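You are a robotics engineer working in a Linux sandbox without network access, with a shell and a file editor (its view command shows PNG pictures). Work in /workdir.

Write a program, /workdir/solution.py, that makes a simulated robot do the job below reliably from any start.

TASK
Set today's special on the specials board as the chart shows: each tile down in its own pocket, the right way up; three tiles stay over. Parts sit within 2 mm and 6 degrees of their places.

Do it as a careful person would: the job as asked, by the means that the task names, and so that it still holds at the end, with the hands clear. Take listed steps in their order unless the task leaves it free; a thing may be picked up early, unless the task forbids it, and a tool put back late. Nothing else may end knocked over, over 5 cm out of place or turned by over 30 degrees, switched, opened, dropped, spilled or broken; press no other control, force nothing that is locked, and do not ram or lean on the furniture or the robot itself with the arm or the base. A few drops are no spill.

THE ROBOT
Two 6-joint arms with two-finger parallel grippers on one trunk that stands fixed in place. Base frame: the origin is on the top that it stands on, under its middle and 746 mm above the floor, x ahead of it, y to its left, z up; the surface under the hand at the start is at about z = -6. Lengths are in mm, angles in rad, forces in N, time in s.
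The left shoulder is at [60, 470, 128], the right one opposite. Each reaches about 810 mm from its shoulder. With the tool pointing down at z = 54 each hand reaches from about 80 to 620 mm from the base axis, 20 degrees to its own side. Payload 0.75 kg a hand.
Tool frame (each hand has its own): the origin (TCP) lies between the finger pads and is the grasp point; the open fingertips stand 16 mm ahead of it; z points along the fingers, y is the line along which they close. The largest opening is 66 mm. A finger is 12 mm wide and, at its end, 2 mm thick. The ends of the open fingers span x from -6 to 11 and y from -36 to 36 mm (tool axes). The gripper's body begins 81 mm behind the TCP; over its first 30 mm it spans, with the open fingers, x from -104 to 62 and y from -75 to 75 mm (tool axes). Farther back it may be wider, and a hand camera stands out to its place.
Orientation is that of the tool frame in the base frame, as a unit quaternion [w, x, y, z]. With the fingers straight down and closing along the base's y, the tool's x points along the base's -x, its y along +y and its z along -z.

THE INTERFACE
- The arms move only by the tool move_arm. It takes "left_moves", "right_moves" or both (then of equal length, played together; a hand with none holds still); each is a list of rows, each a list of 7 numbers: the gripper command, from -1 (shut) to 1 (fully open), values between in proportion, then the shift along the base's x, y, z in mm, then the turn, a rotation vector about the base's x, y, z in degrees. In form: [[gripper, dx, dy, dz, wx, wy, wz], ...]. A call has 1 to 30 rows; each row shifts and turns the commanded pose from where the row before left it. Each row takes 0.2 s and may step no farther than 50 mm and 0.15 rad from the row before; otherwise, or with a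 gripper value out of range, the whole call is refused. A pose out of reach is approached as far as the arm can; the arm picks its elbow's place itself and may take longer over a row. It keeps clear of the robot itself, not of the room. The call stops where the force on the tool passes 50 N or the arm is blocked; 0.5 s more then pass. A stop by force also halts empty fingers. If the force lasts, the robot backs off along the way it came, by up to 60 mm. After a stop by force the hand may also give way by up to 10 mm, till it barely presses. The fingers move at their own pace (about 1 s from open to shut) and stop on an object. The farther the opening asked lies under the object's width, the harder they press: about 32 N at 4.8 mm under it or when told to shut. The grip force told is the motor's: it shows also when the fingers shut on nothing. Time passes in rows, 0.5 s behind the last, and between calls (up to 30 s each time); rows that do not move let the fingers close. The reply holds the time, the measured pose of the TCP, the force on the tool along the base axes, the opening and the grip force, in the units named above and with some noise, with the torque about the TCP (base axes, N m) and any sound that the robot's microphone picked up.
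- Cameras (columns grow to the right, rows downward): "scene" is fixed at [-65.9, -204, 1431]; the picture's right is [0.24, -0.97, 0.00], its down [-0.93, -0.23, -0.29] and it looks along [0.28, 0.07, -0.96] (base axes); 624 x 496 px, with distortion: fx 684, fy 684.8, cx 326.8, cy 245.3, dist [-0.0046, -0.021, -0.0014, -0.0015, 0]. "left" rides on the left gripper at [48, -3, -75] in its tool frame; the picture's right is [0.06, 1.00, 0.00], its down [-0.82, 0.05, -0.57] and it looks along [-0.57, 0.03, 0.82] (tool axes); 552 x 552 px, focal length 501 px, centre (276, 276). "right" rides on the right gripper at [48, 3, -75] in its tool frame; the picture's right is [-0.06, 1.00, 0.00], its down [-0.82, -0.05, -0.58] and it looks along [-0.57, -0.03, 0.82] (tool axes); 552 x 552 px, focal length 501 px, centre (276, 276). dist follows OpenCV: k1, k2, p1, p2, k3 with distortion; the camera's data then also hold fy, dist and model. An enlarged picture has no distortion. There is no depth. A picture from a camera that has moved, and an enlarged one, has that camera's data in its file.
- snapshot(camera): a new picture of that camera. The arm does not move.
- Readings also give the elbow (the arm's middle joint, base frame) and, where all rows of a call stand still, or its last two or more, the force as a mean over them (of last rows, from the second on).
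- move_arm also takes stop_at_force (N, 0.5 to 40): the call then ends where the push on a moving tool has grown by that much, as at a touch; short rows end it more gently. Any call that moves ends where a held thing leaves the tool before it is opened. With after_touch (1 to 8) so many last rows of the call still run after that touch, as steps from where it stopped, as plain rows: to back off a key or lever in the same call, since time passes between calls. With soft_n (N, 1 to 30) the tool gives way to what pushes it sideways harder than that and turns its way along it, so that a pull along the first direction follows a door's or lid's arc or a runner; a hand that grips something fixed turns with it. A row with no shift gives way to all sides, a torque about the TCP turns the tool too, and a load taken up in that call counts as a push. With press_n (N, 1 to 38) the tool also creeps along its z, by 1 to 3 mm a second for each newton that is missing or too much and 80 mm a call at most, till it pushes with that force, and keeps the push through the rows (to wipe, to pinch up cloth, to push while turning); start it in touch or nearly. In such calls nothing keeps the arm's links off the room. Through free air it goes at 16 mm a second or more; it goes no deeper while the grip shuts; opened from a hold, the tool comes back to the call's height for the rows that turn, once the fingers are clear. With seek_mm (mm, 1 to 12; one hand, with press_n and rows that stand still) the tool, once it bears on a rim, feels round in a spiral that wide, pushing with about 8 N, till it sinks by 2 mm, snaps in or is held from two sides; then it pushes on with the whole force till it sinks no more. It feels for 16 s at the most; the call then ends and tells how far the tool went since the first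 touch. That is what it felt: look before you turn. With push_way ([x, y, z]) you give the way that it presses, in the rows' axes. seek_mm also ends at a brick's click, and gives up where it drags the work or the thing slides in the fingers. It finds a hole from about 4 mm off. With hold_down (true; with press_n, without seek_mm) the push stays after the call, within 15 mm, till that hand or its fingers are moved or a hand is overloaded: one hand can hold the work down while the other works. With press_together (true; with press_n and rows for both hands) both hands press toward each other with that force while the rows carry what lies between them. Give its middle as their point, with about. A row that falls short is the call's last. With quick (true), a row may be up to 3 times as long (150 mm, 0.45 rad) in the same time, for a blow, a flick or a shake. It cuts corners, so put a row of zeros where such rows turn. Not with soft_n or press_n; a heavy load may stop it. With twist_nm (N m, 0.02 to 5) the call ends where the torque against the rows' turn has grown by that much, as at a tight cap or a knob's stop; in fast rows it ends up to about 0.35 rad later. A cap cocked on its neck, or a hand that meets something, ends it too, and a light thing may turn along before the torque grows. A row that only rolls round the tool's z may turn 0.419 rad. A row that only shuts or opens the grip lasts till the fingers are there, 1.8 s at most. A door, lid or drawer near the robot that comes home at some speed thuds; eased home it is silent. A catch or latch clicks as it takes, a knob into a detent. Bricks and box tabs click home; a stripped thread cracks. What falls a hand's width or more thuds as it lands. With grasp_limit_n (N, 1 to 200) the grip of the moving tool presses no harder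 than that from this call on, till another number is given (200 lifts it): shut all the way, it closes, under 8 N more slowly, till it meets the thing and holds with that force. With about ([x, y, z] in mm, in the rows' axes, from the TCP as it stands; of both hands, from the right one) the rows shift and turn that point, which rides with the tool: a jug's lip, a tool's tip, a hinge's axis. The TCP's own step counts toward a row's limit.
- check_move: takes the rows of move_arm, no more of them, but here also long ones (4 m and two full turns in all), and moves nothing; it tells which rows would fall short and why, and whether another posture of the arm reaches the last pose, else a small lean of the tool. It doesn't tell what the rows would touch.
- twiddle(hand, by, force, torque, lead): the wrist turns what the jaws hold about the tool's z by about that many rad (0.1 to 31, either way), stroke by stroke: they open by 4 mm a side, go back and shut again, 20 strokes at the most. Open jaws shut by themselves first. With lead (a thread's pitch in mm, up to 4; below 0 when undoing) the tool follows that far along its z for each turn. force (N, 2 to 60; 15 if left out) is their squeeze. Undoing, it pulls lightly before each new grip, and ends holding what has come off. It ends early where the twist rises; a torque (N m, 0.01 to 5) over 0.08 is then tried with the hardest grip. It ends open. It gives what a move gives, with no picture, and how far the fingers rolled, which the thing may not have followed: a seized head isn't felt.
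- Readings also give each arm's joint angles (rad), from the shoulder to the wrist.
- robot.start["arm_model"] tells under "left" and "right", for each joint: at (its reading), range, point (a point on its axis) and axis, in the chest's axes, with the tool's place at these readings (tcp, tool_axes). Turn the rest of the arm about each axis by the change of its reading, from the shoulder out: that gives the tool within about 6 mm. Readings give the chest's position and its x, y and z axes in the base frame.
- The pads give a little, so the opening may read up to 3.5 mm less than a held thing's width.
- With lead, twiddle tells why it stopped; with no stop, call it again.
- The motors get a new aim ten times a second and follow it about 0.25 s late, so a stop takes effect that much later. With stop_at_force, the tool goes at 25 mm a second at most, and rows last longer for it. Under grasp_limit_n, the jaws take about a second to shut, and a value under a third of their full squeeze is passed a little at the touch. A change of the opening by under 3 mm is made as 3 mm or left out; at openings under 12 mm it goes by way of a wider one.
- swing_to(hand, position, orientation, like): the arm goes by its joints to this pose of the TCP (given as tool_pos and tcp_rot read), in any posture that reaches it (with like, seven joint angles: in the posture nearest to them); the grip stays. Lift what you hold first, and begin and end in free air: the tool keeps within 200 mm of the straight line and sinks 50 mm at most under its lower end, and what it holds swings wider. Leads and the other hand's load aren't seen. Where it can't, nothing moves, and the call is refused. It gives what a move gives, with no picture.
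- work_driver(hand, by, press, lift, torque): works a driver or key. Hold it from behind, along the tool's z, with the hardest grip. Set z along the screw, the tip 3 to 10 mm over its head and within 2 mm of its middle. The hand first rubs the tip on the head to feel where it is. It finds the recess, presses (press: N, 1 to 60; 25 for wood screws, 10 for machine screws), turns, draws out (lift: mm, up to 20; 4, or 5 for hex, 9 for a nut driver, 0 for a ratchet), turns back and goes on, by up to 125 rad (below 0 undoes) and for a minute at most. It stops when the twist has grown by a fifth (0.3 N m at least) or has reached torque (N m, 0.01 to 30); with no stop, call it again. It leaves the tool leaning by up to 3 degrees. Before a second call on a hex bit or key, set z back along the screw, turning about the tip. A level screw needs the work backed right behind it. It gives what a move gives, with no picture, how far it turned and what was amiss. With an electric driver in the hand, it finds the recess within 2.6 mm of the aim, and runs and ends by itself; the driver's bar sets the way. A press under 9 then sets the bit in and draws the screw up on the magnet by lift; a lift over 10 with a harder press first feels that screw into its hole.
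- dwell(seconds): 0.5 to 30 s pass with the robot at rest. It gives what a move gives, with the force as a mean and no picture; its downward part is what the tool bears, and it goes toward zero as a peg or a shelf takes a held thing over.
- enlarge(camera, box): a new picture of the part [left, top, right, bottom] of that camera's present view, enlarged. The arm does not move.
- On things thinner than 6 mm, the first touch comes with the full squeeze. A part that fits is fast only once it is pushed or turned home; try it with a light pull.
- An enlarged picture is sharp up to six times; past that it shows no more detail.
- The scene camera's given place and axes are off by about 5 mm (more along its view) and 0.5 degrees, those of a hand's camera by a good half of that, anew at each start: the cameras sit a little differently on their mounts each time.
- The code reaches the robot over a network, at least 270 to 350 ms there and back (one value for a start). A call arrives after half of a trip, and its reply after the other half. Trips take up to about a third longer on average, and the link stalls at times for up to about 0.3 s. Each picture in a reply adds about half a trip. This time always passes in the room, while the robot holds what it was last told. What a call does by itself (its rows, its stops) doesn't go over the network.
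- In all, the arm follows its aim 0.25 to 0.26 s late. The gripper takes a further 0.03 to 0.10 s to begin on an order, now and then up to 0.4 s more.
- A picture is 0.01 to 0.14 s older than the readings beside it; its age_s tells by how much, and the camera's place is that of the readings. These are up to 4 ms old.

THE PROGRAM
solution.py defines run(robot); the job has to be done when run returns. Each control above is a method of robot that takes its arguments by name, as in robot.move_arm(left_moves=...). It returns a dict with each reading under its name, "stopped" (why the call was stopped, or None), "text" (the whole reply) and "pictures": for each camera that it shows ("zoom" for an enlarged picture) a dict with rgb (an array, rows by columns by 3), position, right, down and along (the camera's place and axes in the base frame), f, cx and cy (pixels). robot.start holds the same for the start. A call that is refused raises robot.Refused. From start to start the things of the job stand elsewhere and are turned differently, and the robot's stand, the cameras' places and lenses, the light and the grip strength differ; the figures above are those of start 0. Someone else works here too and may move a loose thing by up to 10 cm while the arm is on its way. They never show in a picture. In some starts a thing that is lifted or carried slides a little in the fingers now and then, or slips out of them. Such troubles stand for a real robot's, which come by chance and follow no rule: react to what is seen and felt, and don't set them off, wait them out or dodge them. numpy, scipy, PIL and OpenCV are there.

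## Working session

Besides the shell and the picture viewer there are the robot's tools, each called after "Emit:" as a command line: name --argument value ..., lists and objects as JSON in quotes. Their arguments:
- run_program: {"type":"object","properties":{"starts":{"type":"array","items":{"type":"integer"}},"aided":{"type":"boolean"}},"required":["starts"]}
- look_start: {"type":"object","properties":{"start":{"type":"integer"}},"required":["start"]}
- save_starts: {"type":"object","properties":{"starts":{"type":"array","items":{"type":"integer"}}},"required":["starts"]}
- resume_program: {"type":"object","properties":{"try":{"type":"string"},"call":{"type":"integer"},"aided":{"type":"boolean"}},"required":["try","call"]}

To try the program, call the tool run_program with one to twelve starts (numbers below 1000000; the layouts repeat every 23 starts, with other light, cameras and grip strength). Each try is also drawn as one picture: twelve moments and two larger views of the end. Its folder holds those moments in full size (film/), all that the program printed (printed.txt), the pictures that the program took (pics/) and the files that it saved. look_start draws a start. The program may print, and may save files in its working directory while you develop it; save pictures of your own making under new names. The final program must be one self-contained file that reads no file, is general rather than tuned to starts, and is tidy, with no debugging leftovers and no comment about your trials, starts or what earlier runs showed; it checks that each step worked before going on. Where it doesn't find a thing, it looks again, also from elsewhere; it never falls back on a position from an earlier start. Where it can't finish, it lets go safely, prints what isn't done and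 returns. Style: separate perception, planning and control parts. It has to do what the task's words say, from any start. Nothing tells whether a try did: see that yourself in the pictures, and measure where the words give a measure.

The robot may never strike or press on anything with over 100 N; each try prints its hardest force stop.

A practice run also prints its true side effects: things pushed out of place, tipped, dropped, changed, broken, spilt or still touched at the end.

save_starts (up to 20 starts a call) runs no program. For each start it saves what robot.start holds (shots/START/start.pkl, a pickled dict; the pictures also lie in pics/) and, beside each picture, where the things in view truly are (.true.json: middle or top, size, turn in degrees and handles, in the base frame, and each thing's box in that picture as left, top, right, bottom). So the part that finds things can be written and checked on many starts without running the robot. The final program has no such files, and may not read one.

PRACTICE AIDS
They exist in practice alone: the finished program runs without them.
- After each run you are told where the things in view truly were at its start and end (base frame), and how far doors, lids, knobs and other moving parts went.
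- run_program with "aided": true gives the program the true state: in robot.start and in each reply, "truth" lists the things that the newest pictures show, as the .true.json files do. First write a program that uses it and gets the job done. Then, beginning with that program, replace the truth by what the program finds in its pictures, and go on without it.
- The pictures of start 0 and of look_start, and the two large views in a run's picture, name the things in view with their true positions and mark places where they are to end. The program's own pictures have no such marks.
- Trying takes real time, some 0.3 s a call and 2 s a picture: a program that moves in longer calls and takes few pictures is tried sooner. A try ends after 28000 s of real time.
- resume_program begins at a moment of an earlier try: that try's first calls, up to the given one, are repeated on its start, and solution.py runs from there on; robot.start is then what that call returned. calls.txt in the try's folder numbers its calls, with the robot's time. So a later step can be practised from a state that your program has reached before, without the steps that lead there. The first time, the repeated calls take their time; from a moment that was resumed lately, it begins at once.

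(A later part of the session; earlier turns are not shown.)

```bash
cd /workdir && cat src/c_board.py src/d_tiles.py
```

```text
# ======================================================================================
# Perception: the board
# ======================================================================================

ROWS, COLUMNS = 3, 6
CELLS = list(itertools.product(range(ROWS), range(COLUMNS)))
BOARD_HALF = (135.0, 128.0)
BOARD_HEIGHT = 20.0
SLATE_HALF = (123.5, 116.6)       # inside the wooden frame
FRAME_RISE = 0.8
HEADER_Y = 79.3
POCKET_PITCH = (40.0, 62.0)
TOP_ROW_Y = 42.1
POCKET_HALF = (17.5, 21.3)
POCKET_DEPTH = 4.1
CHAMFER = 1.55


def pocket_middle(cell):
    return np.array([(cell[1] - (COLUMNS - 1) / 2) * POCKET_PITCH[0],
                     TOP_ROW_Y - cell[0] * POCKET_PITCH[1], 0.0])


def board_pattern(step):
    """A top view of the empty board in colour layers, step mm to the pixel."""
    x, y = np.meshgrid(*(np.arange(step / 2 - half, half, step) for half in BOARD_HALF))
    rgb = np.empty(x.shape + (3,), np.float32)
    rgb[:] = (135, 95, 60)
    inside = (abs(x) < SLATE_HALF[0]) & (abs(y) < SLATE_HALF[1])
    rgb[inside] = (55, 56, 58)
    rgb[inside & (y > HEADER_Y)] = (45, 85, 68)
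    rgb[(abs(x) < 90) & (abs(y - 98) < 12)] = (95, 120, 100)
    for cell in CELLS:
        middle = pocket_middle(cell)
        rgb[(abs(x - middle[0]) < POCKET_HALF[0]) & (abs(y - middle[1]) < POCKET_HALF[1])] = (90, 93, 97)
    return colour_layers(rgb), np.array([x[0, 0], y[0, 0]])


def search_board(picture, around, reach, sweep, solids=(), step=3.0):
    """The level pose within reach and sweep of a guess that looks most like the board."""
    pattern, corner = board_pattern(step)
    pattern = cv2.GaussianBlur(pattern, (0, 0), 1.0)
    pattern -= cv2.GaussianBlur(pattern, (0, 0), 8.0)
    layers = colour_layers(cv2.GaussianBlur(picture.rgb, (0, 0), max(
        0.5, 0.4 * step * float(picture.scale_at(around[:3, 3]).clip(0, 4)))))
    layers[picture.hidden_by(solids)] = np.nan
    x, y = (np.arange(corner[axis] - reach, reach - corner[axis], step) for axis in (0, 1))
    grid = np.stack([*np.meshgrid(x, y), np.zeros((len(y), len(x)))], axis=-1)
    best_score, best = -1.0, None
    for angle in np.linspace(-sweep, sweep, 2 * int(sweep / 0.04) + 1):
        frame = flat_pose(around[:3, 3], heading_of(around) + angle)
        view = sample(layers, picture.project(apply(frame, grid)))
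        seen = np.isfinite(view).astype(np.float32)
        view = np.nan_to_num(view)
        fine, broad = (cv2.GaussianBlur(view, (0, 0), blur)
                       / (cv2.GaussianBlur(seen, (0, 0), blur) + 1e-3) for blur in (1.0, 8.0))
        view = np.clip(fine - broad, -0.35, 0.35) * seen
        scores = cv2.matchTemplate(view, pattern, cv2.TM_CCORR) / np.sum(pattern ** 2)
        row, column = np.unravel_index(scores.argmax(), scores.shape)
        if scores[row, column] > best_score:
            best_score = scores[row, column]
            best = frame @ pose(position=[x[column] - corner[0], y[row] - corner[1], 0])
    return best


def board_edges(eye, filled):
    """The edges of the empty pockets, the frame and the header, as seen from the eye."""
    edges = []

    def add(middle, outward, steps, offsets, layer, sign):
        """Of a wall's steps (outset, height) the one that shows innermost makes the edge."""
        along = np.cross(UP, outward)
        across = (eye - middle) @ outward
        outset, height = min(steps, key=lambda step: (step[0] - across) / max(eye[2] - step[1], 1.0))
        edges.extend((middle + outward * outset + UP * height + along * offset,
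                      along, outward * sign, layer, 1.0) for offset in offsets)

    for axis, sign in itertools.product((0, 1), (-1, 1)):
        outward = np.eye(3)[axis] * sign
        half = POCKET_HALF[axis]
        wall = [(half, -POCKET_DEPTH), (half, -CHAMFER), (half + CHAMFER, 0.0)]
        for cell in CELLS:
            if cell not in filled:
                add(pocket_middle(cell), outward, wall,
                    np.linspace(-0.7, 0.7, 5) * POCKET_HALF[1 - axis], LIGHTNESS, -1)
        wall = [(SLATE_HALF[axis], 0.0), (SLATE_HALF[axis], FRAME_RISE)]
        add(np.zeros(3), outward, wall, np.linspace(-108, 108, 37), WARMTH, 1)
    add(np.zeros(3), np.eye(3)[1], [(HEADER_Y, 0.0)], np.linspace(-115, 115, 39), GREENNESS, 1)
    return edges


def fit_board(picture, guess, spread, filled=(), solids=(), reach=14.0):
    """Refines the board's pose, leaving out the filled pockets and what the solids hide."""
    layers = colour_layers(cv2.GaussianBlur(picture.rgb, (0, 0), 1.0))
    layers[picture.hidden_by(solids)] = np.nan
    return fit_edges(picture, layers, lambda eye: board_edges(eye, filled), guess, spread,
                     np.geomspace(reach, 1.5, 5))


# ======================================================================================
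# Perception: the chart and the tiles
# ======================================================================================

TILE = np.array([34.0, 42.0, 17.0])
TILE_ROUNDING = 1.0
BAR_HALF, BAR_Y = (11.4, 1.2), -14.8          # the bar under each glyph tells the right way up
FACE_SIZE = (58, 74)                          # pixels of a face's patch
FACE_MAP = np.array([[0.5, 0, -14.25], [0, -0.5, 18.25], [0, 0, 1]])     # from these to mm
CHART_PITCH = np.array([37.5, 51.3])          # on the scale on which its tiles have their true size
CHART_FRAME = (-25.0, 212.8, -135.0, 58.0)
CHART_SHEET = (-75.0, 263.0, -142.0, 92.0)
MISMATCH_LIMIT = 0.5


def blobs(mask):
    """Area, middle and second moments of each connected patch of a mask."""
    count, labels, stats, middles = cv2.connectedComponentsWithStats(mask.astype(np.uint8))
    owner = labels[rows, columns]
    offsets = np.column_stack([columns, rows]) - middles[owner]
    area = stats[:, cv2.CC_STAT_AREA].astype(float)
    moments = np.stack([np.bincount(owner, offsets[:, i] * offsets[:, j], count)
                        for i in (0, 1) for j in (0, 1)], axis=1).reshape(-1, 2, 2)
    keep = (area >= 12) & (np.arange(count) > 0)
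    return area[keep], middles[keep], moments[keep] / area[keep, None, None] + np.eye(2) / 12


def find_marks(picture):
    """Bars with a glyph beside them, as (light ink?, [bar's left end, right end, glyph's middle])."""
    green = cv2.GaussianBlur(picture.rgb[..., 1], (0, 0), 0.7)
    marks = []
    levels = np.linspace(*np.percentile(green, [1, 99.8]), 11)[[5, 6, 4, 7, 3, 8, 2]]
    for light, level in itertools.product((False, True), levels):
        area, middles, moments = blobs((green > level) == light)
        spreads, axes = np.linalg.eigh(moments)
        width, length = np.sqrt(12 * spreads).T
        is_bar = (length > 2.8 * width) & (length < 25 * width) & (area > 0.8 * length * width)
        for bar in np.nonzero(is_bar & (length > 9))[0]:
            offsets = middles - middles[bar]
            along = axes[bar, :, 1]
            across = offsets @ [along[1], -along[0]]
            near = ((abs(across) > 2.5 * width[bar]) & (abs(across) < 12 * width[bar])
                    & (abs(offsets @ along) < abs(across) + 0.1 * length[bar])
                    & (area > 0.9 * area[bar]) & (area < 7 * area[bar]))
            for glyph in np.nonzero(near)[0]:
                half = along * np.sign(across[glyph]) * length[bar] / 2
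                mark = np.array([middles[bar] - half, middles[bar] + half, middles[glyph]])
                if not any(light == other_light and abs(mark - other).max() < 0.07 * length[bar]
                           for other_light, other in marks):
                    marks.append((light, mark))
    return marks


def plane_grid(xs, ys):
    return np.stack(np.meshgrid(xs, ys), axis=-1).astype(float)


def mapped(homography, points):
    points = np.asarray(points, float)
    return cv2.perspectiveTransform(points.reshape(1, -1, 2), homography).reshape(points.shape)


def mark_map(mark, glyph_middle):
    """The map from a face's own mm to the picture that its mark implies."""
    own = np.float32([[-BAR_HALF[0], BAR_Y], [BAR_HALF[0], BAR_Y], glyph_middle])
    return np.vstack([cv2.getAffineTransform(own, np.float32(mark)), [0, 0, 1]])


def chart_middle(cell):
    return CHART_PITCH * [cell[1], -cell[0]]


def chart_lattice(marks):
    """The largest set of marks that stand in rows and columns, as {(row, column): mark}."""
    maps = [mark_map(mark, (-0.8, 3.6)) for _, mark in marks]
    bars = np.array([mark[:2] for _, mark in marks])
    ends = np.array([[-BAR_HALF[0], BAR_Y], [BAR_HALF[0], BAR_Y]])
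    largest = {}
    for seed in range(len(marks)):
        cells, queue = {(0, 0): seed}, [(0, 0)]
        for cell in queue:
            local = mapped(np.linalg.inv(maps[cells[cell]]), bars)
            for step in ((0, 1), (0, -1), (1, 0), (-1, 0), (0, 2), (0, -2)):
                miss = abs(local - ends - chart_middle(step)).max(axis=(1, 2))
                other = (cell[0] + step[0], cell[1] + step[1])
                if miss.min() < 9 and other not in cells and len(cells) < len(CELLS):
                    cells[other] = int(miss.argmin())
                    queue.append(other)
        largest = max(largest, cells, key=len)
    return {cell: marks[index][1] for cell, index in largest.items()}


@dataclass(eq=False)
class Glyph:
    light: bool
    ink: np.ndarray
    middle: np.ndarray


@dataclass(eq=False)
class Face:
    glyph: Glyph              # None for a tile that the chart doesn't show
    mismatch: float
    homography: np.ndarray


@dataclass
class Chart:
    cells: dict               # (row, column): Glyph, for the pockets that get a tile
    eye: np.ndarray
    sheet: np.ndarray         # its corners as seen from the eye, true but for their distance

    @property
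    def glyphs(self):
        return list(dict.fromkeys(self.cells.values()))

    def corners(self, table_height):
        """The sheet's corners, lower ones first, given that it stands on the table."""
        return self.eye + self.sheet * (table_height - self.eye[2]) / self.sheet[:2, 2].mean()


def face_ink(picture, homography, light):
    """A face's patch, from 0 (ground) to 1 (ink); None if it has no contrast or is cut off."""
    fine = plane_grid(*(np.arange(2 * size) / 2 - 0.25 for size in FACE_SIZE))
    patch = sample(picture.rgb, mapped(homography @ FACE_MAP, fine))
    patch = cv2.GaussianBlur(cv2.resize(patch, FACE_SIZE, interpolation=cv2.INTER_AREA), (0, 0), 0.9)
    if not np.isfinite(patch).all():
        return None
    red, green = np.median(patch, axis=(0, 1))[:2]
    if light != (red > 1.35 * green):
        return None
    shading = cv2.morphologyEx(patch[..., 0], cv2.MORPH_OPEN if light else cv2.MORPH_CLOSE, np.ones((19, 19)))
    even = patch[..., 1] / (cv2.GaussianBlur(shading, (0, 0), 2.0) + 1)
    ground, ink = np.percentile(even, [30, 96] if light else [70, 4])
    if abs(ink - ground) < 0.25 * max(ink, ground) or shading.min() < 0.3 * np.median(shading):
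        return None
    return np.clip((even - ground) / (ink - ground), 0, 1).astype(np.float32)


def mismatch(ink, other):
    """The worst local difference of two patches: near 1 where one has a stroke that the other lacks."""
    def excess(first, second):
        return cv2.GaussianBlur(first - cv2.dilate(second, np.ones((3, 3))), (0, 0), 1.0)[2:-2, 2:-2].max()
    return max(excess(ink, other), excess(other, ink))


def lying_map(picture, mark, glyph_middle):
    """The map that a mark implies, with the perspective of a face that lies about level."""
    level = picture.matrix @ picture.camera[:3, :3].T @ np.diag([1.0, 1.0, -1.0])
    flat = mapped(np.linalg.inv(level), mark)
    if glyph_middle is None:
        glyph_middle, flat[2] = (0, BAR_Y + 2 * BAR_HALF[0]), flat[:2].mean(axis=0) + (flat[1] - flat[0])[::-1] * [-1, 1]
    return level @ mark_map(flat, glyph_middle)


def match_glyph(picture, mark, glyph):
    """The marked face, if it bears this glyph."""
    homography = lying_map(picture, mark, glyph.middle)
    ink = face_ink(picture, homography, glyph.light)
    if ink is None or cv2.matchTemplate(ink, glyph.ink, cv2.TM_CCOEFF_NORMED)[0, 0] < 0.5:
        return None
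    criteria = (cv2.TERM_CRITERIA_COUNT | cv2.TERM_CRITERIA_EPS, 20, 1e-4)
    try:
        warp = cv2.findTransformECC(glyph.ink, ink, np.eye(3, dtype=np.float32),
                                    cv2.MOTION_HOMOGRAPHY, criteria, None, 5)[1]
    except cv2.error:
        warp = np.eye(3)
    aligned = homography @ FACE_MAP @ warp @ np.linalg.inv(FACE_MAP)
    ink = face_ink(picture, aligned, glyph.light)
    if ink is None or mismatch(ink, glyph.ink) > MISMATCH_LIMIT:
        return None
    return Face(glyph, mismatch(ink, glyph.ink), aligned)


def match_stranger(picture, mark, light):
    """The marked face, if it looks like that of any level tile: ink in the middle, none at the rim."""
    homography = lying_map(picture, mark, None)
    ink = face_ink(picture, homography, light)
    if ink is None or ink[8:58].mean() < 0.12:
        return None
    rim = np.r_[ink[:, [0, -1]].ravel(), ink[[0, -1]].ravel()].mean()
    return Face(None, 1 + rim, homography) if rim < 0.2 else None


def chart_map(picture, lattice):
    """The map from the chart's mm to the picture that lays its frame on warm colour, and its marks."""
    left, right, bottom, top = CHART_FRAME
    ring = np.vstack([plane_grid([left, right], np.linspace(bottom, top, 12)).reshape(-1, 2),
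                      plane_grid(np.linspace(left, right, 12), [bottom, top]).reshape(-1, 2)])
    warmth = colour_layers(cv2.GaussianBlur(picture.rgb, (0, 0), 1.0))[..., 1].copy()
    corners = {(row - up, column - back) for row, column in lattice for up, back in CELLS}
    windows = [{(down, on): lattice[row + down, column + on] for down, on in CELLS
                if (row + down, column + on) in lattice} for row, column in corners]
    options = []
    for window in windows:
        if len(window) == max(map(len, windows)) > COLUMNS:
            own = np.array([chart_middle(cell) + [0, BAR_Y] for cell in window])
            seen = np.array([mark[:2].mean(axis=0) for mark in window.values()])
            homography = cv2.findHomography(own, seen, cv2.RANSAC, 3.0)[0]
            if homography is not None:
                options.append((sample(warmth, mapped(homography, ring), 0).mean(), homography, window))
    return max(options, key=lambda option: option[0])[1:] if options else (None, {})


def shows_gap(picture, homography):
    """Whether a cell of the chart is an even grey field, lighter than the slate around it."""
    field = sample(picture.grey, mapped(homography, plane_grid(np.arange(-12, 12), np.arange(-16, 16))))
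    field = field.reshape(4, 8, 3, 8).mean(axis=(1, 3))
    slate = np.median(sample(picture.grey, mapped(homography, plane_grid(np.arange(-12, 12), [-25.5, 24]))))
    return field.min() > 1.2 * slate and field.max() < 1.3 * field.min()


def plane_poses(picture, homography, corners):
    """The two poses of a plane that explain its map into the picture, the better one first."""
    _, turns, shifts, _ = cv2.solvePnPGeneric(corners, mapped(homography, corners[:, :2]), picture.matrix,
                                              None, flags=cv2.SOLVEPNP_IPPE)
    return [picture.camera @ pose(turn(vector), shift.ravel()) for vector, shift in zip(turns, shifts)
            if np.isfinite(vector).all() and np.isfinite(shift).all()]


def read_chart(picture):
    """The chart, if every one of its cells can be read in the picture."""
    marks = find_marks(picture)
    homography, marked = chart_map(picture, chart_lattice(marks)) if marks else (None, {})
    if homography is None:
        return None
    hidden = picture.hidden_by([]).astype(np.float32)
    cells = {}
    for cell in CELLS:
        x, y = chart_middle(cell)
        to_picture = homography @ np.array([[1, 0, x], [0, 1, y], [0, 0, 1]])
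        if sample(hidden, mapped(to_picture, plane_grid(range(-15, 16, 3), range(-18, 19, 3))), 1).any():
            return None
        if shows_gap(picture, to_picture):
            continue
        if cell not in marked:
            return None
        light = face_ink(picture, to_picture, True) is not None
        ink = face_ink(picture, to_picture, light)
        if ink is None or ink[:, [0, -1]].max() > 0.7:
            return None
        area, middles, _ = blobs(ink > 0.5)
        glyph = Glyph(light, ink, mapped(FACE_MAP, middles[area.argmax()]))
        cells[cell] = next((known for known in cells.values()
                            if known.light == light and mismatch(ink, known.ink) < 0.3), glyph)
    left, right, bottom, top = CHART_SHEET
    corners = np.array([[left, bottom, 0], [right, bottom, 0], [right, top, 0], [left, top, 0]])
    frames = plane_poses(picture, homography, corners)
    return Chart(cells, picture.eye, apply(frames[0], corners) - picture.eye) if frames else None


def find_faces(picture, glyphs, solids=()):
    """All tile faces in the picture but those on or behind the solids."""
    hidden = picture.hidden_by(solids)
    faces = []
    for light, mark in find_marks(picture):
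        if not hidden[int(mark[2, 1]), int(mark[2, 0])] and picture.rays(mark)[:, 2].max() < -0.2:
            faces += [match_glyph(picture, mark, glyph) for glyph in glyphs if glyph.light == light]
            faces.append(match_stranger(picture, mark, light))
    distinct = []
    for face in sorted(filter(None, faces), key=lambda face: face.mismatch):
        middle = mapped(face.homography, [0, 0])
        if all(np.linalg.norm(mapped(np.linalg.inv(other.homography), middle)) > 24 for other in distinct):
            distinct.append(face)
    return distinct


def level_pose(picture, face, height):
    """The pose of a face that is taken to lie level at a height."""
    middle, left, right = picture.at_height(mapped(face.homography, [[0, 0], [-10, 0], [10, 0]]), height)
    return flat_pose(middle, np.arctan2(*(right - left)[1::-1]))


def level_scale(picture, face, height):
    """How large the face is against a tile's, if it lies level at this height."""
    left, right = picture.at_height(mapped(face.homography, [[-10, 0], [10, 0]]), height)
    return np.linalg.norm(right - left) / 20


def tile_corners(frame, margin=0.0):
    return apply(frame, box_corners(-TILE * [0.5, 0.5, 1] - margin, TILE * [0.5, 0.5, 0] + margin))


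def tile_edges(eye):
    """The outline of a tile, the creases between its visible faces and the edges of its bar."""
    edges = []
    axes = np.eye(3)
    half = TILE / 2 - TILE_ROUNDING
    for axis, first, second in itertools.product(range(3), (-1, 1), (-1, 1)):
        normals = np.array([axes[axis - 1] * first, axes[axis - 2] * second])
        middle = normals.sum(axis=0) * half - UP * TILE[2] / 2
        view = unit((eye - middle) * (1 - axes[axis]))
        widths = (normals @ view) * TILE[[axis - 2, axis - 1]]
        across = np.cross(axes[axis], view)
        if widths.min() > 3:
            outward, weight = unit(normals.sum(axis=0)), 0.3
        elif widths.max() > 3 and widths.min() < 0:
            outward, weight = across * np.sign(across @ normals.sum(axis=0)), 1.0
        else:
            continue
        edges.extend((middle + outward * TILE_ROUNDING + axes[axis] * offset, axes[axis] / 2, across, ANY_COLOUR, weight)
                     for offset in np.linspace(2.5 - half[axis], half[axis] - 2.5, int(half[axis] * 0.8)))
    for sign in (-1, 1):
        edges.extend((np.array([x, BAR_Y + sign * BAR_HALF[1], 0]), axes[0] / 2, axes[1] * sign, 1, 0.1)
                     for x in np.linspace(-9, 9, 7))
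        edges.append((np.array([sign * BAR_HALF[0], BAR_Y, 0]), axes[1] / 4, axes[0] * sign, 1, 2.0))
    return edges


def measure_tile(picture, face, held=False):
    """The pose of the tile with this face, from a close picture; None if its edges don't show."""
    guesses = plane_poses(picture, face.homography, rectangle(11, 15))
    if not guesses:
        return None
    layers = cv2.GaussianBlur(picture.rgb, (0, 0), 1.0) / (-100 if face.glyph.light else 100)
    if not held:
        layers[picture.hidden_by([])] = np.nan
    fits = [fit_edges(picture, layers, tile_edges, guess, [15, 15, 15, 0.3, 0.3, 0.3], (3.0, 2.0, 1.2, 1.0))
            for guess in (guesses[0], level_pose(picture, face, guesses[0][2, 3]), guesses[-1]) if tilt_of(guess) < 1.2]
    best = max(filter(None, fits), key=lambda fit: fit.support, default=None)
    return best if best and best.support > 0.6 and best.count > 35 else None
```

```bash
cd /workdir && cat src/e_model.py src/f_world.py src/g_plan.py
```

```text
# ======================================================================================
# Planning: the arms' geometry
# ======================================================================================

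JOINTS = [0, 1, 3, 4, 5, 6]                   # those of the seven readings that move
DOWN = np.diag([-1.0, 1.0, -1.0])
WRIST = np.array([0.0, 0.0, -200.0])          # in the tool frame
FINGERTIP = np.array([3.7, 0.0, 16.2])
WRIST_REACH = 600.0
ERROR_SPREAD = np.array([0.02] * 3 + [0.06] * 3 + [3.0] * 3 + [0.006] * 3)    # joints, camera mount


class ArmModel:
    """An arm's kinematics, with the errors of its joint readings and of its camera's mount."""

    def __init__(self, start, side):
        data = start["arm_model"][side]
        chest = pose(np.transpose(start["chest axes"]), start["chest position"])
        self.side = side
        self.at, self.limits = (np.array(data[key])[JOINTS] for key in ("at", "range"))
        self.points = apply(chest, data["point"])[JOINTS]
        self.axes = unit(np.array(data["axis"])[JOINTS] @ chest[:3, :3].T)
        self.shoulder = self.points[1]
        self.outward = np.sign(self.shoulder[1])
        self.start_tool = chest @ pose(nearest_turn(np.transpose(data["tool_axes"])), data["tcp"])
        self.told_mount = inverse(self.start_tool) @ Picture(start["pictures"][side]).camera
        self.errors = np.zeros(len(ERROR_SPREAD))

    @property
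    def mount(self):
        return nudged(self.told_mount, self.errors[6:])

    def bearing(self, point):
        return np.arctan2(point[1] - self.shoulder[1], point[0] - self.shoulder[0])

    def chain(self, joints):
        """The tool's pose as the robot tells it, and its Jacobian."""
        frame, points, axes = np.eye(4), [], []
        for point, axis, angle in zip(self.points, self.axes, joints - self.at):
            points.append(apply(frame, point))
            axes.append(frame[:3, :3] @ axis)
            rotation = turn(axis * angle)
            frame = frame @ pose(rotation, point - rotation @ point)
        frame = frame @ self.start_tool
        return frame, np.hstack([np.cross(axes, frame[:3, 3] - points), axes]).T

    def tool(self, joints):
        """Where the tool truly is at these readings."""
        return self.chain(joints + self.errors[:6])[0]

    def told_joints(self, frame, seed):
        """The readings near seed at which the robot tells this pose of the tool, if there are any."""
        joints = np.array(seed, float)
        for _ in range(25):
            tool, jacobian = self.chain(joints)
            step = np.linalg.lstsq(jacobian, difference(frame, tool), rcond=None)[0]
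            joints += step / max(1.0, abs(step).max() / 0.5)
            if abs(step).max() < 1e-3:
                return joints
        return None

    def joints_for(self, frame, seed=None, spare=0.0):
        """The readings that truly put the tool there, if the arm can with spare mm to go."""
        wrist = apply(frame, WRIST)
        if np.linalg.norm(wrist - self.shoulder) > WRIST_REACH - spare:
            return None
        if seed is None:
            bearing = self.bearing(wrist)
            roll = wrapped(heading_of(frame[:3, :3] @ DOWN) - bearing)
            seed = [-self.outward * bearing, 0.2, 1.5, 0.0, 1.5, self.outward * roll]
        joints = self.told_joints(frame, seed + self.errors[:6])
        if joints is None:
            return None
        joints = joints - self.errors[:6]
        room = np.minimum(joints - self.limits[:, 0], self.limits[:, 1] - joints).min()
        return joints if room > 0.03 + 0.005 * spare and joints[4] > 0.25 else None

    def line(self, start, goal):
        """Joints that take the tool straight from one posture to another, or None."""
        ends = [self.tool(joints)[:3, 3] for joints in (start, goal)]
        count = int(max(np.linalg.norm(ends[1] - ends[0]) / 30, abs(goal - start).max() / 0.11)) + 2
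        path = [self.joints_for(pose(self.tool(seed)[:3, :3], position), seed)
                for seed, position in zip(np.linspace(start, goal, count)[1:], np.linspace(*ends, count)[1:])]
        return None if any(joints is None for joints in path) else path


def finger_solids(gap):
    """The corners of both fingers in the tool frame, with a little to spare."""
    finger = np.vstack([box_corners([-2.5, -0.5, 16], [10, 3, 17]), box_corners([-16, -0.5, -61], [29, 16, -60])])
    return [(finger + [0, gap / 2, 0]) * [1, side, 1] for side in (-1, 1)]


def finger_points(gap):
    """Points on the outsides of the fingers' ends."""
    return np.array([[FINGERTIP[0] + x * (5.1 + 0.2 * back), side * (gap / 2 + 2 + 0.13 * back), FINGERTIP[2] - back]
                     for x in (-1, 0, 1) for side in (-1, 1) for back in (0, 10, 20, 30)])


def calibrate(models, sightings, board):
    """Sets the models' errors so that all sightings (model, joints, board in the camera's frame)
    show one level board. Returns that board and the sightings that agree with it."""
    def placed(values):
        for model, errors in zip(models, values[4:].reshape(len(models), -1)):
            model.errors = errors * ERROR_SPREAD
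        return flat_pose(board[:3, 3] + 30 * values[:3], heading_of(board) + 0.03 * values[3])

    def misses(values, chosen):
        frame = placed(values)
        return np.array([difference(model.tool(joints) @ model.mount @ seen, frame)
                         for model, joints, seen in chosen]) / [0.5, 0.5, 0.5, 0.003, 0.003, 0.0015]

    values, chosen = np.zeros(4 + len(models) * len(ERROR_SPREAD)), sightings
    for tolerance in (30.0, 10.0, 6.0):
        if chosen:
            values = least_squares(lambda trial: np.r_[misses(trial, chosen).ravel(), trial], values,
                                   loss="soft_l1", f_scale=tolerance / 3, max_nfev=10).x
            worst = abs(misses(values, sightings)).max(axis=1)
            chosen = list(itertools.compress(sightings, worst < tolerance))
    return placed(values), chosen


# ======================================================================================
# Planning: what is known of the work
# ======================================================================================

@dataclass(eq=False)
class Tile:
    glyph: Glyph
    frame: np.ndarray
    exact: bool               # measured from close by, not just taken to lie level


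class World:
    def __init__(self, board):
        self.board = board
        self.chart = None
        self.loose = []
        self.seated = set()

    @property
    def table(self):
        return self.board[2, 3] - BOARD_HEIGHT

    @property
    def open_cells(self):
        return [cell for cell in self.chart.cells if cell not in self.seated]

    def seat(self, cell, board=None):
        """The pose of a tile that is down in this pocket."""
        board = self.board if board is None else board
        return board @ pose(position=pocket_middle(cell) + UP * (TILE[2] - POCKET_DEPTH))

    def over_board(self, frame, margin=0.0):
        return (abs(apply(inverse(self.board), frame[:3, 3])[:2]) < np.add(BOARD_HALF, margin)).all()

    def tile_frames(self, but=None):
        return [tile.frame for tile in self.loose if tile is not but] + list(map(self.seat, self.seated))

    def tile_solids(self, but=None):
        return [tile_corners(frame, 1.0) for frame in self.tile_frames(but)]

    def tiles_in(self, picture):
        """The tiles that a picture shows, measured where it is close enough."""
        tiles = []
        for face in find_faces(picture, self.chart.glyphs, [self.chart.corners(self.table)]):
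            frame = level_pose(picture, face, self.seat(CELLS[0])[2, 3])
            if not self.over_board(frame):
                frame = level_pose(picture, face, self.table + 1.4 * TILE[2])
            near = np.linalg.norm(frame[:3, 3] - picture.eye) < 260
            fit = measure_tile(picture, face) if near and face.glyph else None
            if fit or abs(level_scale(picture, face, frame[2, 3]) - 1) < (0.3 if face.glyph else 0.15):
                tiles.append(Tile(face.glyph, fit.frame if fit else frame, fit is not None))
        return tiles

    def note(self, picture):
        """Brings the list of loose tiles up to date, and returns all tiles in the picture."""
        seen = self.tiles_in(picture)
        for tile in seen:
            rivals = [other for other in self.loose if other not in seen
                      and distance(other.frame, tile.frame) < (30 if other.glyph is tile.glyph else 20)]
            in_place = any(distance(self.seat(cell), tile.frame) < 12 for cell in self.seated)
            if not in_place and (tile.glyph or not rivals):
                self.loose = [other for other in self.loose if other not in rivals] + [tile]
        return seen

    def count(self, cell):
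        """How many tiles with this cell's glyph are known, loose or seated."""
        glyphs = [tile.glyph for tile in self.loose] + [self.chart.cells[other] for other in self.seated]
        return glyphs.count(self.chart.cells[cell])

    def forget(self, tile):
        self.loose = [other for other in self.loose if other is not tile]

    def board_in(self, picture, guess=None, doubt=1.0, solids=()):
        """The board's pose in this picture, if it lies within a few times doubt (mm) of the guess."""
        guess = self.board if guess is None else guess
        spread = [doubt, doubt, 0.7, 0.004, 0.004, 0.005 * doubt]
        fit = fit_board(picture, guess, spread, self.seated, [*self.tile_solids(), *solids], 3 + doubt)
        return fit.frame if fit and fit.support > 0.65 else None

    def is_seated(self, tile, cell, board):
        if tile.glyph is not self.chart.cells[cell]:
            return False
        miss = difference(tile.frame, self.seat(cell, board))
        return np.hypot(*miss[:2]) < 1.8 and miss[2] < 1.6 and np.linalg.norm(miss[3:]) < 0.075


# ======================================================================================
# Planning: clearance, routes, views and grasps
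# ======================================================================================

OPEN = 66.0
FINGER_ROOM = 6.0             # between an open finger and the tile
GRIP_DEPTH = 10.0             # of the fingertips under the tile's face
TRAVEL_HEIGHT = 64.0          # of the fingertips over the table
HAND_MARGIN = 12.0
LEANS = (0.0, 0.14, -0.14, 0.28, -0.28, 0.42, -0.42)
HAND_OVER_COST = 0.13         # against the square of a lean
CALIBRATION_VIEWS = (         # roll, lean, cant, length of the view
    (-2.4, -0.45, -0.3, 220), (-1.8, 0.35, 0.3, 230), (-1.3, -0.45, 0.3, 220),
    (-0.45, 0.35, -0.3, 230), (0.0, 0.3, 0.0, 330), (0.45, 0.35, 0.3, 230),
    (1.3, -0.45, -0.3, 220), (1.8, 0.35, -0.3, 230), (2.4, -0.45, 0.3, 220))


def box_points(low, high):
    return np.array(list(itertools.product(*np.linspace(low, high, 3).T)))


HAND = np.vstack([box_points([-40, -78, -130], [40, 78, -60]), box_points([-115, -28, -150], [-40, 28, -85]),
                  box_points([-40, -30, -230], [66, 30, -70])])


def clearance(points, boxes):
    """The least distance from the points to the boxes, each given as (frame, low, high)."""
    least = np.inf
    for frame, low, high in boxes:
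        local = apply(inverse(frame), points)
        least = min(least, np.linalg.norm(local - np.clip(local, low, high), axis=1).min())
    return least


def tool_turn(heading, lean=0.0, cant=0.0):
    """The tool pointing down, its camera looking along heading, leant that way and canted aside."""
    return turn(UP * heading) @ turn([0, -lean, 0]) @ turn([cant, 0, 0]) @ DOWN


def grip_pose(quarter, lean):
    """The tool's pose in a tile's frame; even quarters take the tile by its top and bottom edges."""
    rotation = tool_turn(quarter * np.pi / 2, lean)
    return pose(rotation, -UP * (GRIP_DEPTH - 5.1 * abs(np.sin(lean))) - rotation @ FINGERTIP)


def view_pose(model, point, length, rotation):
    """The tool's pose that shows the point in the part of the picture that the fingers leave free."""
    return pose(rotation, point - rotation @ apply(model.mount, unit([0, -0.15, 1]) * length))


@dataclass
class Grasp:
    model: ArmModel
    tool: np.ndarray
    width: float


class Planner:
    def __init__(self, models, world):
        self.models, self.world = models, world

    def obstacles(self):
        """The layer that the tiles lie in, the robot's post, its arms' feet and the chart."""
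        table = self.world.table
        boxes = [(pose(), [-2e3, -2e3, -1e3], [2e3, 2e3, table + 35]), (pose(), [-30, -30, 0], [30, 30, 1e3])]
        boxes += [(pose(position=model.shoulder), [-55, -55, -130], [55, 55, 45]) for model in self.models]
        if self.world.chart:
            corners = self.world.chart.corners(table)
            across, upward = corners[[1, 3]] - corners[0]
            axes = np.transpose(unit([across, upward, np.cross(across, upward)]))
            size = np.linalg.norm([across, upward], axis=1)
            boxes.append((pose(axes, corners[0]), [0, 0, -120], [*size, 0]))
        return boxes

    def posture(self, model, tool, spare=8.0, seed=None):
        """The joints for a pose of the tool, if it is in reach and the hand is clear there."""
        if clearance(apply(tool, HAND), self.obstacles()) < HAND_MARGIN + spare / 2:
            return None
        return model.joints_for(tool, seed, spare)

    def by_nearness(self, point):
        return sorted(self.models, key=lambda model: np.linalg.norm(model.shoulder - point))

    def route(self, model, start, goal):
        """Joints from start to goal on which the hand stays clear: straight, else by a detour."""
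        obstacles = self.obstacles()
        needed = min(HAND_MARGIN, clearance(apply(model.tool(start), HAND), obstacles) - 2)
        middle = (start + goal) / 2
        detours = (self.posture(model, pose(model.tool(middle)[:3, :3], [x, y * model.outward, z]), seed=middle)
                   for z in (90, 200) for x, y in ((300, 260), (380, 420), (300, 120)))
        for stops in itertools.chain([[]], ([stop] for stop in detours if stop is not None)):
            legs = [model.line(*ends) for ends in itertools.pairwise([start, *stops, goal])]
            if all(legs) and all(clearance(apply(model.tool(joints), HAND), obstacles) >= needed
                                 for joints in itertools.chain(*legs)):
                return list(itertools.chain(*legs))
        return None

    def rest(self, model):
        """A posture beside the robot's post, out of the other arm's way and of the scene camera's view."""
        return model.joints_for(pose(tool_turn(-2.6 * model.outward), [40, 290 * model.outward, 250]))

    def view(self, model, point, length, liked):
        """The joints that show the point from this far, with the tool turned most as liked."""
        heading = heading_of(liked @ DOWN)
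        turns = [tool_turn(heading + change, lean) for change in np.arange(-6, 6) * np.pi / 6
                 for lean in (-0.6, -0.3, 0.0, 0.3)]
        for rotation in sorted([liked, *turns], key=lambda other: -np.trace(other @ liked.T)):
            tool = view_pose(model, point, length, rotation)
            shortfall = self.world.table + TRAVEL_HEIGHT - apply(tool, FINGERTIP)[2]
            joints = self.posture(model, shifted(tool, UP * max(shortfall, 0)))
            if joints is not None:
                return joints
        return None

    def calibration_views(self, model):
        """Postures over the near half of the board that differ in every joint."""
        point = apply(self.world.board, [-30 * model.outward, -25, 0])
        for roll, lean, cant, length in CALIBRATION_VIEWS:
            rotation = tool_turn(model.bearing(point) + roll * model.outward, lean, cant * model.outward)
            tool = view_pose(model, point, length, rotation)
            joints = self.posture(model, tool, 20)
            hand = apply(inverse(self.world.board) @ tool, HAND)
            if joints is not None and hand[:, 1].max() < BOARD_HALF[1] + 30:
                yield joints

    def next_move(self, failures, busy):
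        """The loose tile to move next and its cell; busy is the model of the arm that is at work."""
        def cost(move):
            tile, cell = move
            seat = self.world.seat(cell)
            model = self.by_nearness(tile.frame[:3, 3])[0]
            blocked = any(distance(other.frame, seat) < 45 for other in self.world.loose if other is not tile)
            return (blocked, failures[cell] // 2, not self.world.over_board(tile.frame), model is not busy,
                    -np.linalg.norm(seat[:3, 3] - model.shoulder))

        def stretch(tile, cell):
            seat = self.world.seat(cell)
            if self.world.over_board(tile.frame):
                return distance(seat, tile.frame)
            return np.sum((seat[:3, 3] - self.by_nearness(tile.frame[:3, 3])[0].shoulder) ** 2)

        moves = []
        for glyph in self.world.chart.glyphs:
            tiles = [tile for tile in self.world.loose if tile.glyph is glyph]
            cells = [cell for cell in self.world.open_cells if self.world.chart.cells[cell] is glyph]
            if tiles and cells:
                pairs = linear_sum_assignment([[stretch(tile, cell) for cell in cells] for tile in tiles])
                moves += [(tiles[tile], cells[cell]) for tile, cell in zip(*pairs)]
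        return min(moves, key=cost, default=None)

    def grasp(self, tile, cell, direct=False, liked=None):
        """The best grasp of a tile bound for this cell; if direct, only one that can also seat it."""
        boxes = [(frame, -TILE * [0.5, 0.5, 1], TILE * [0.5, 0.5, 0]) for frame in self.world.tile_frames(tile)]
        if not self.world.over_board(tile.frame):
            boxes.append((self.world.board, -np.r_[BOARD_HALF, BOARD_HEIGHT], np.r_[BOARD_HALF, 0]))
        best, least = None, np.inf
        for lean, quarter in itertools.product(LEANS, (0, 2) if direct else range(4)):
            grip, width = grip_pose(quarter, lean), TILE[1 - quarter % 2]
            tool = tile.frame @ grip
            room = clearance(apply(tool, finger_points(width + 2 * FINGER_ROOM)), boxes)
            for model in self.models:
                cost = lean ** 2 + 0.1 * max(0, 3 - room) + 0.03 * (model is not liked)
                taking = self.posture(model, tool, 18) if cost < least else None
                if taking is None:
                    continue
                seating = None if quarter % 2 else self.posture(model, self.world.seat(cell) @ grip, 18)
                if seating is None and direct:
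                    continue
                cost += 0.001 * taking[5] ** 2 + (HAND_OVER_COST if seating is None else 0.001 * seating[5] ** 2)
                if cost < least:
                    best, least = Grasp(model, tool, width), cost
        return best

    def free_place(self, model, grip, cell):
        """A pose on the table for a tile held in this grip, from which it can be taken to its cell."""
        fallback = None
        for gap, aside in itertools.product((55, 85), (0, 35, -35, 70, -70, 105, -105, 140, -140)):
            position = apply(self.world.board, [aside, -BOARD_HALF[1] - gap, TILE[2] - BOARD_HEIGHT])
            if any(np.linalg.norm(frame[:3, 3] - position) < 70 for frame in self.world.tile_frames()):
                continue
            for eighth in (0, 4, 1, -1, 3, -3, 2, -2):
                place = flat_pose(position, heading_of(self.world.board) + eighth * np.pi / 4)
                if self.posture(model, place @ grip, 18) is not None:
                    if self.grasp(Tile(None, place, True), cell, direct=True):
                        return place
                    fallback = place if fallback is None else fallback
        return fallback
```

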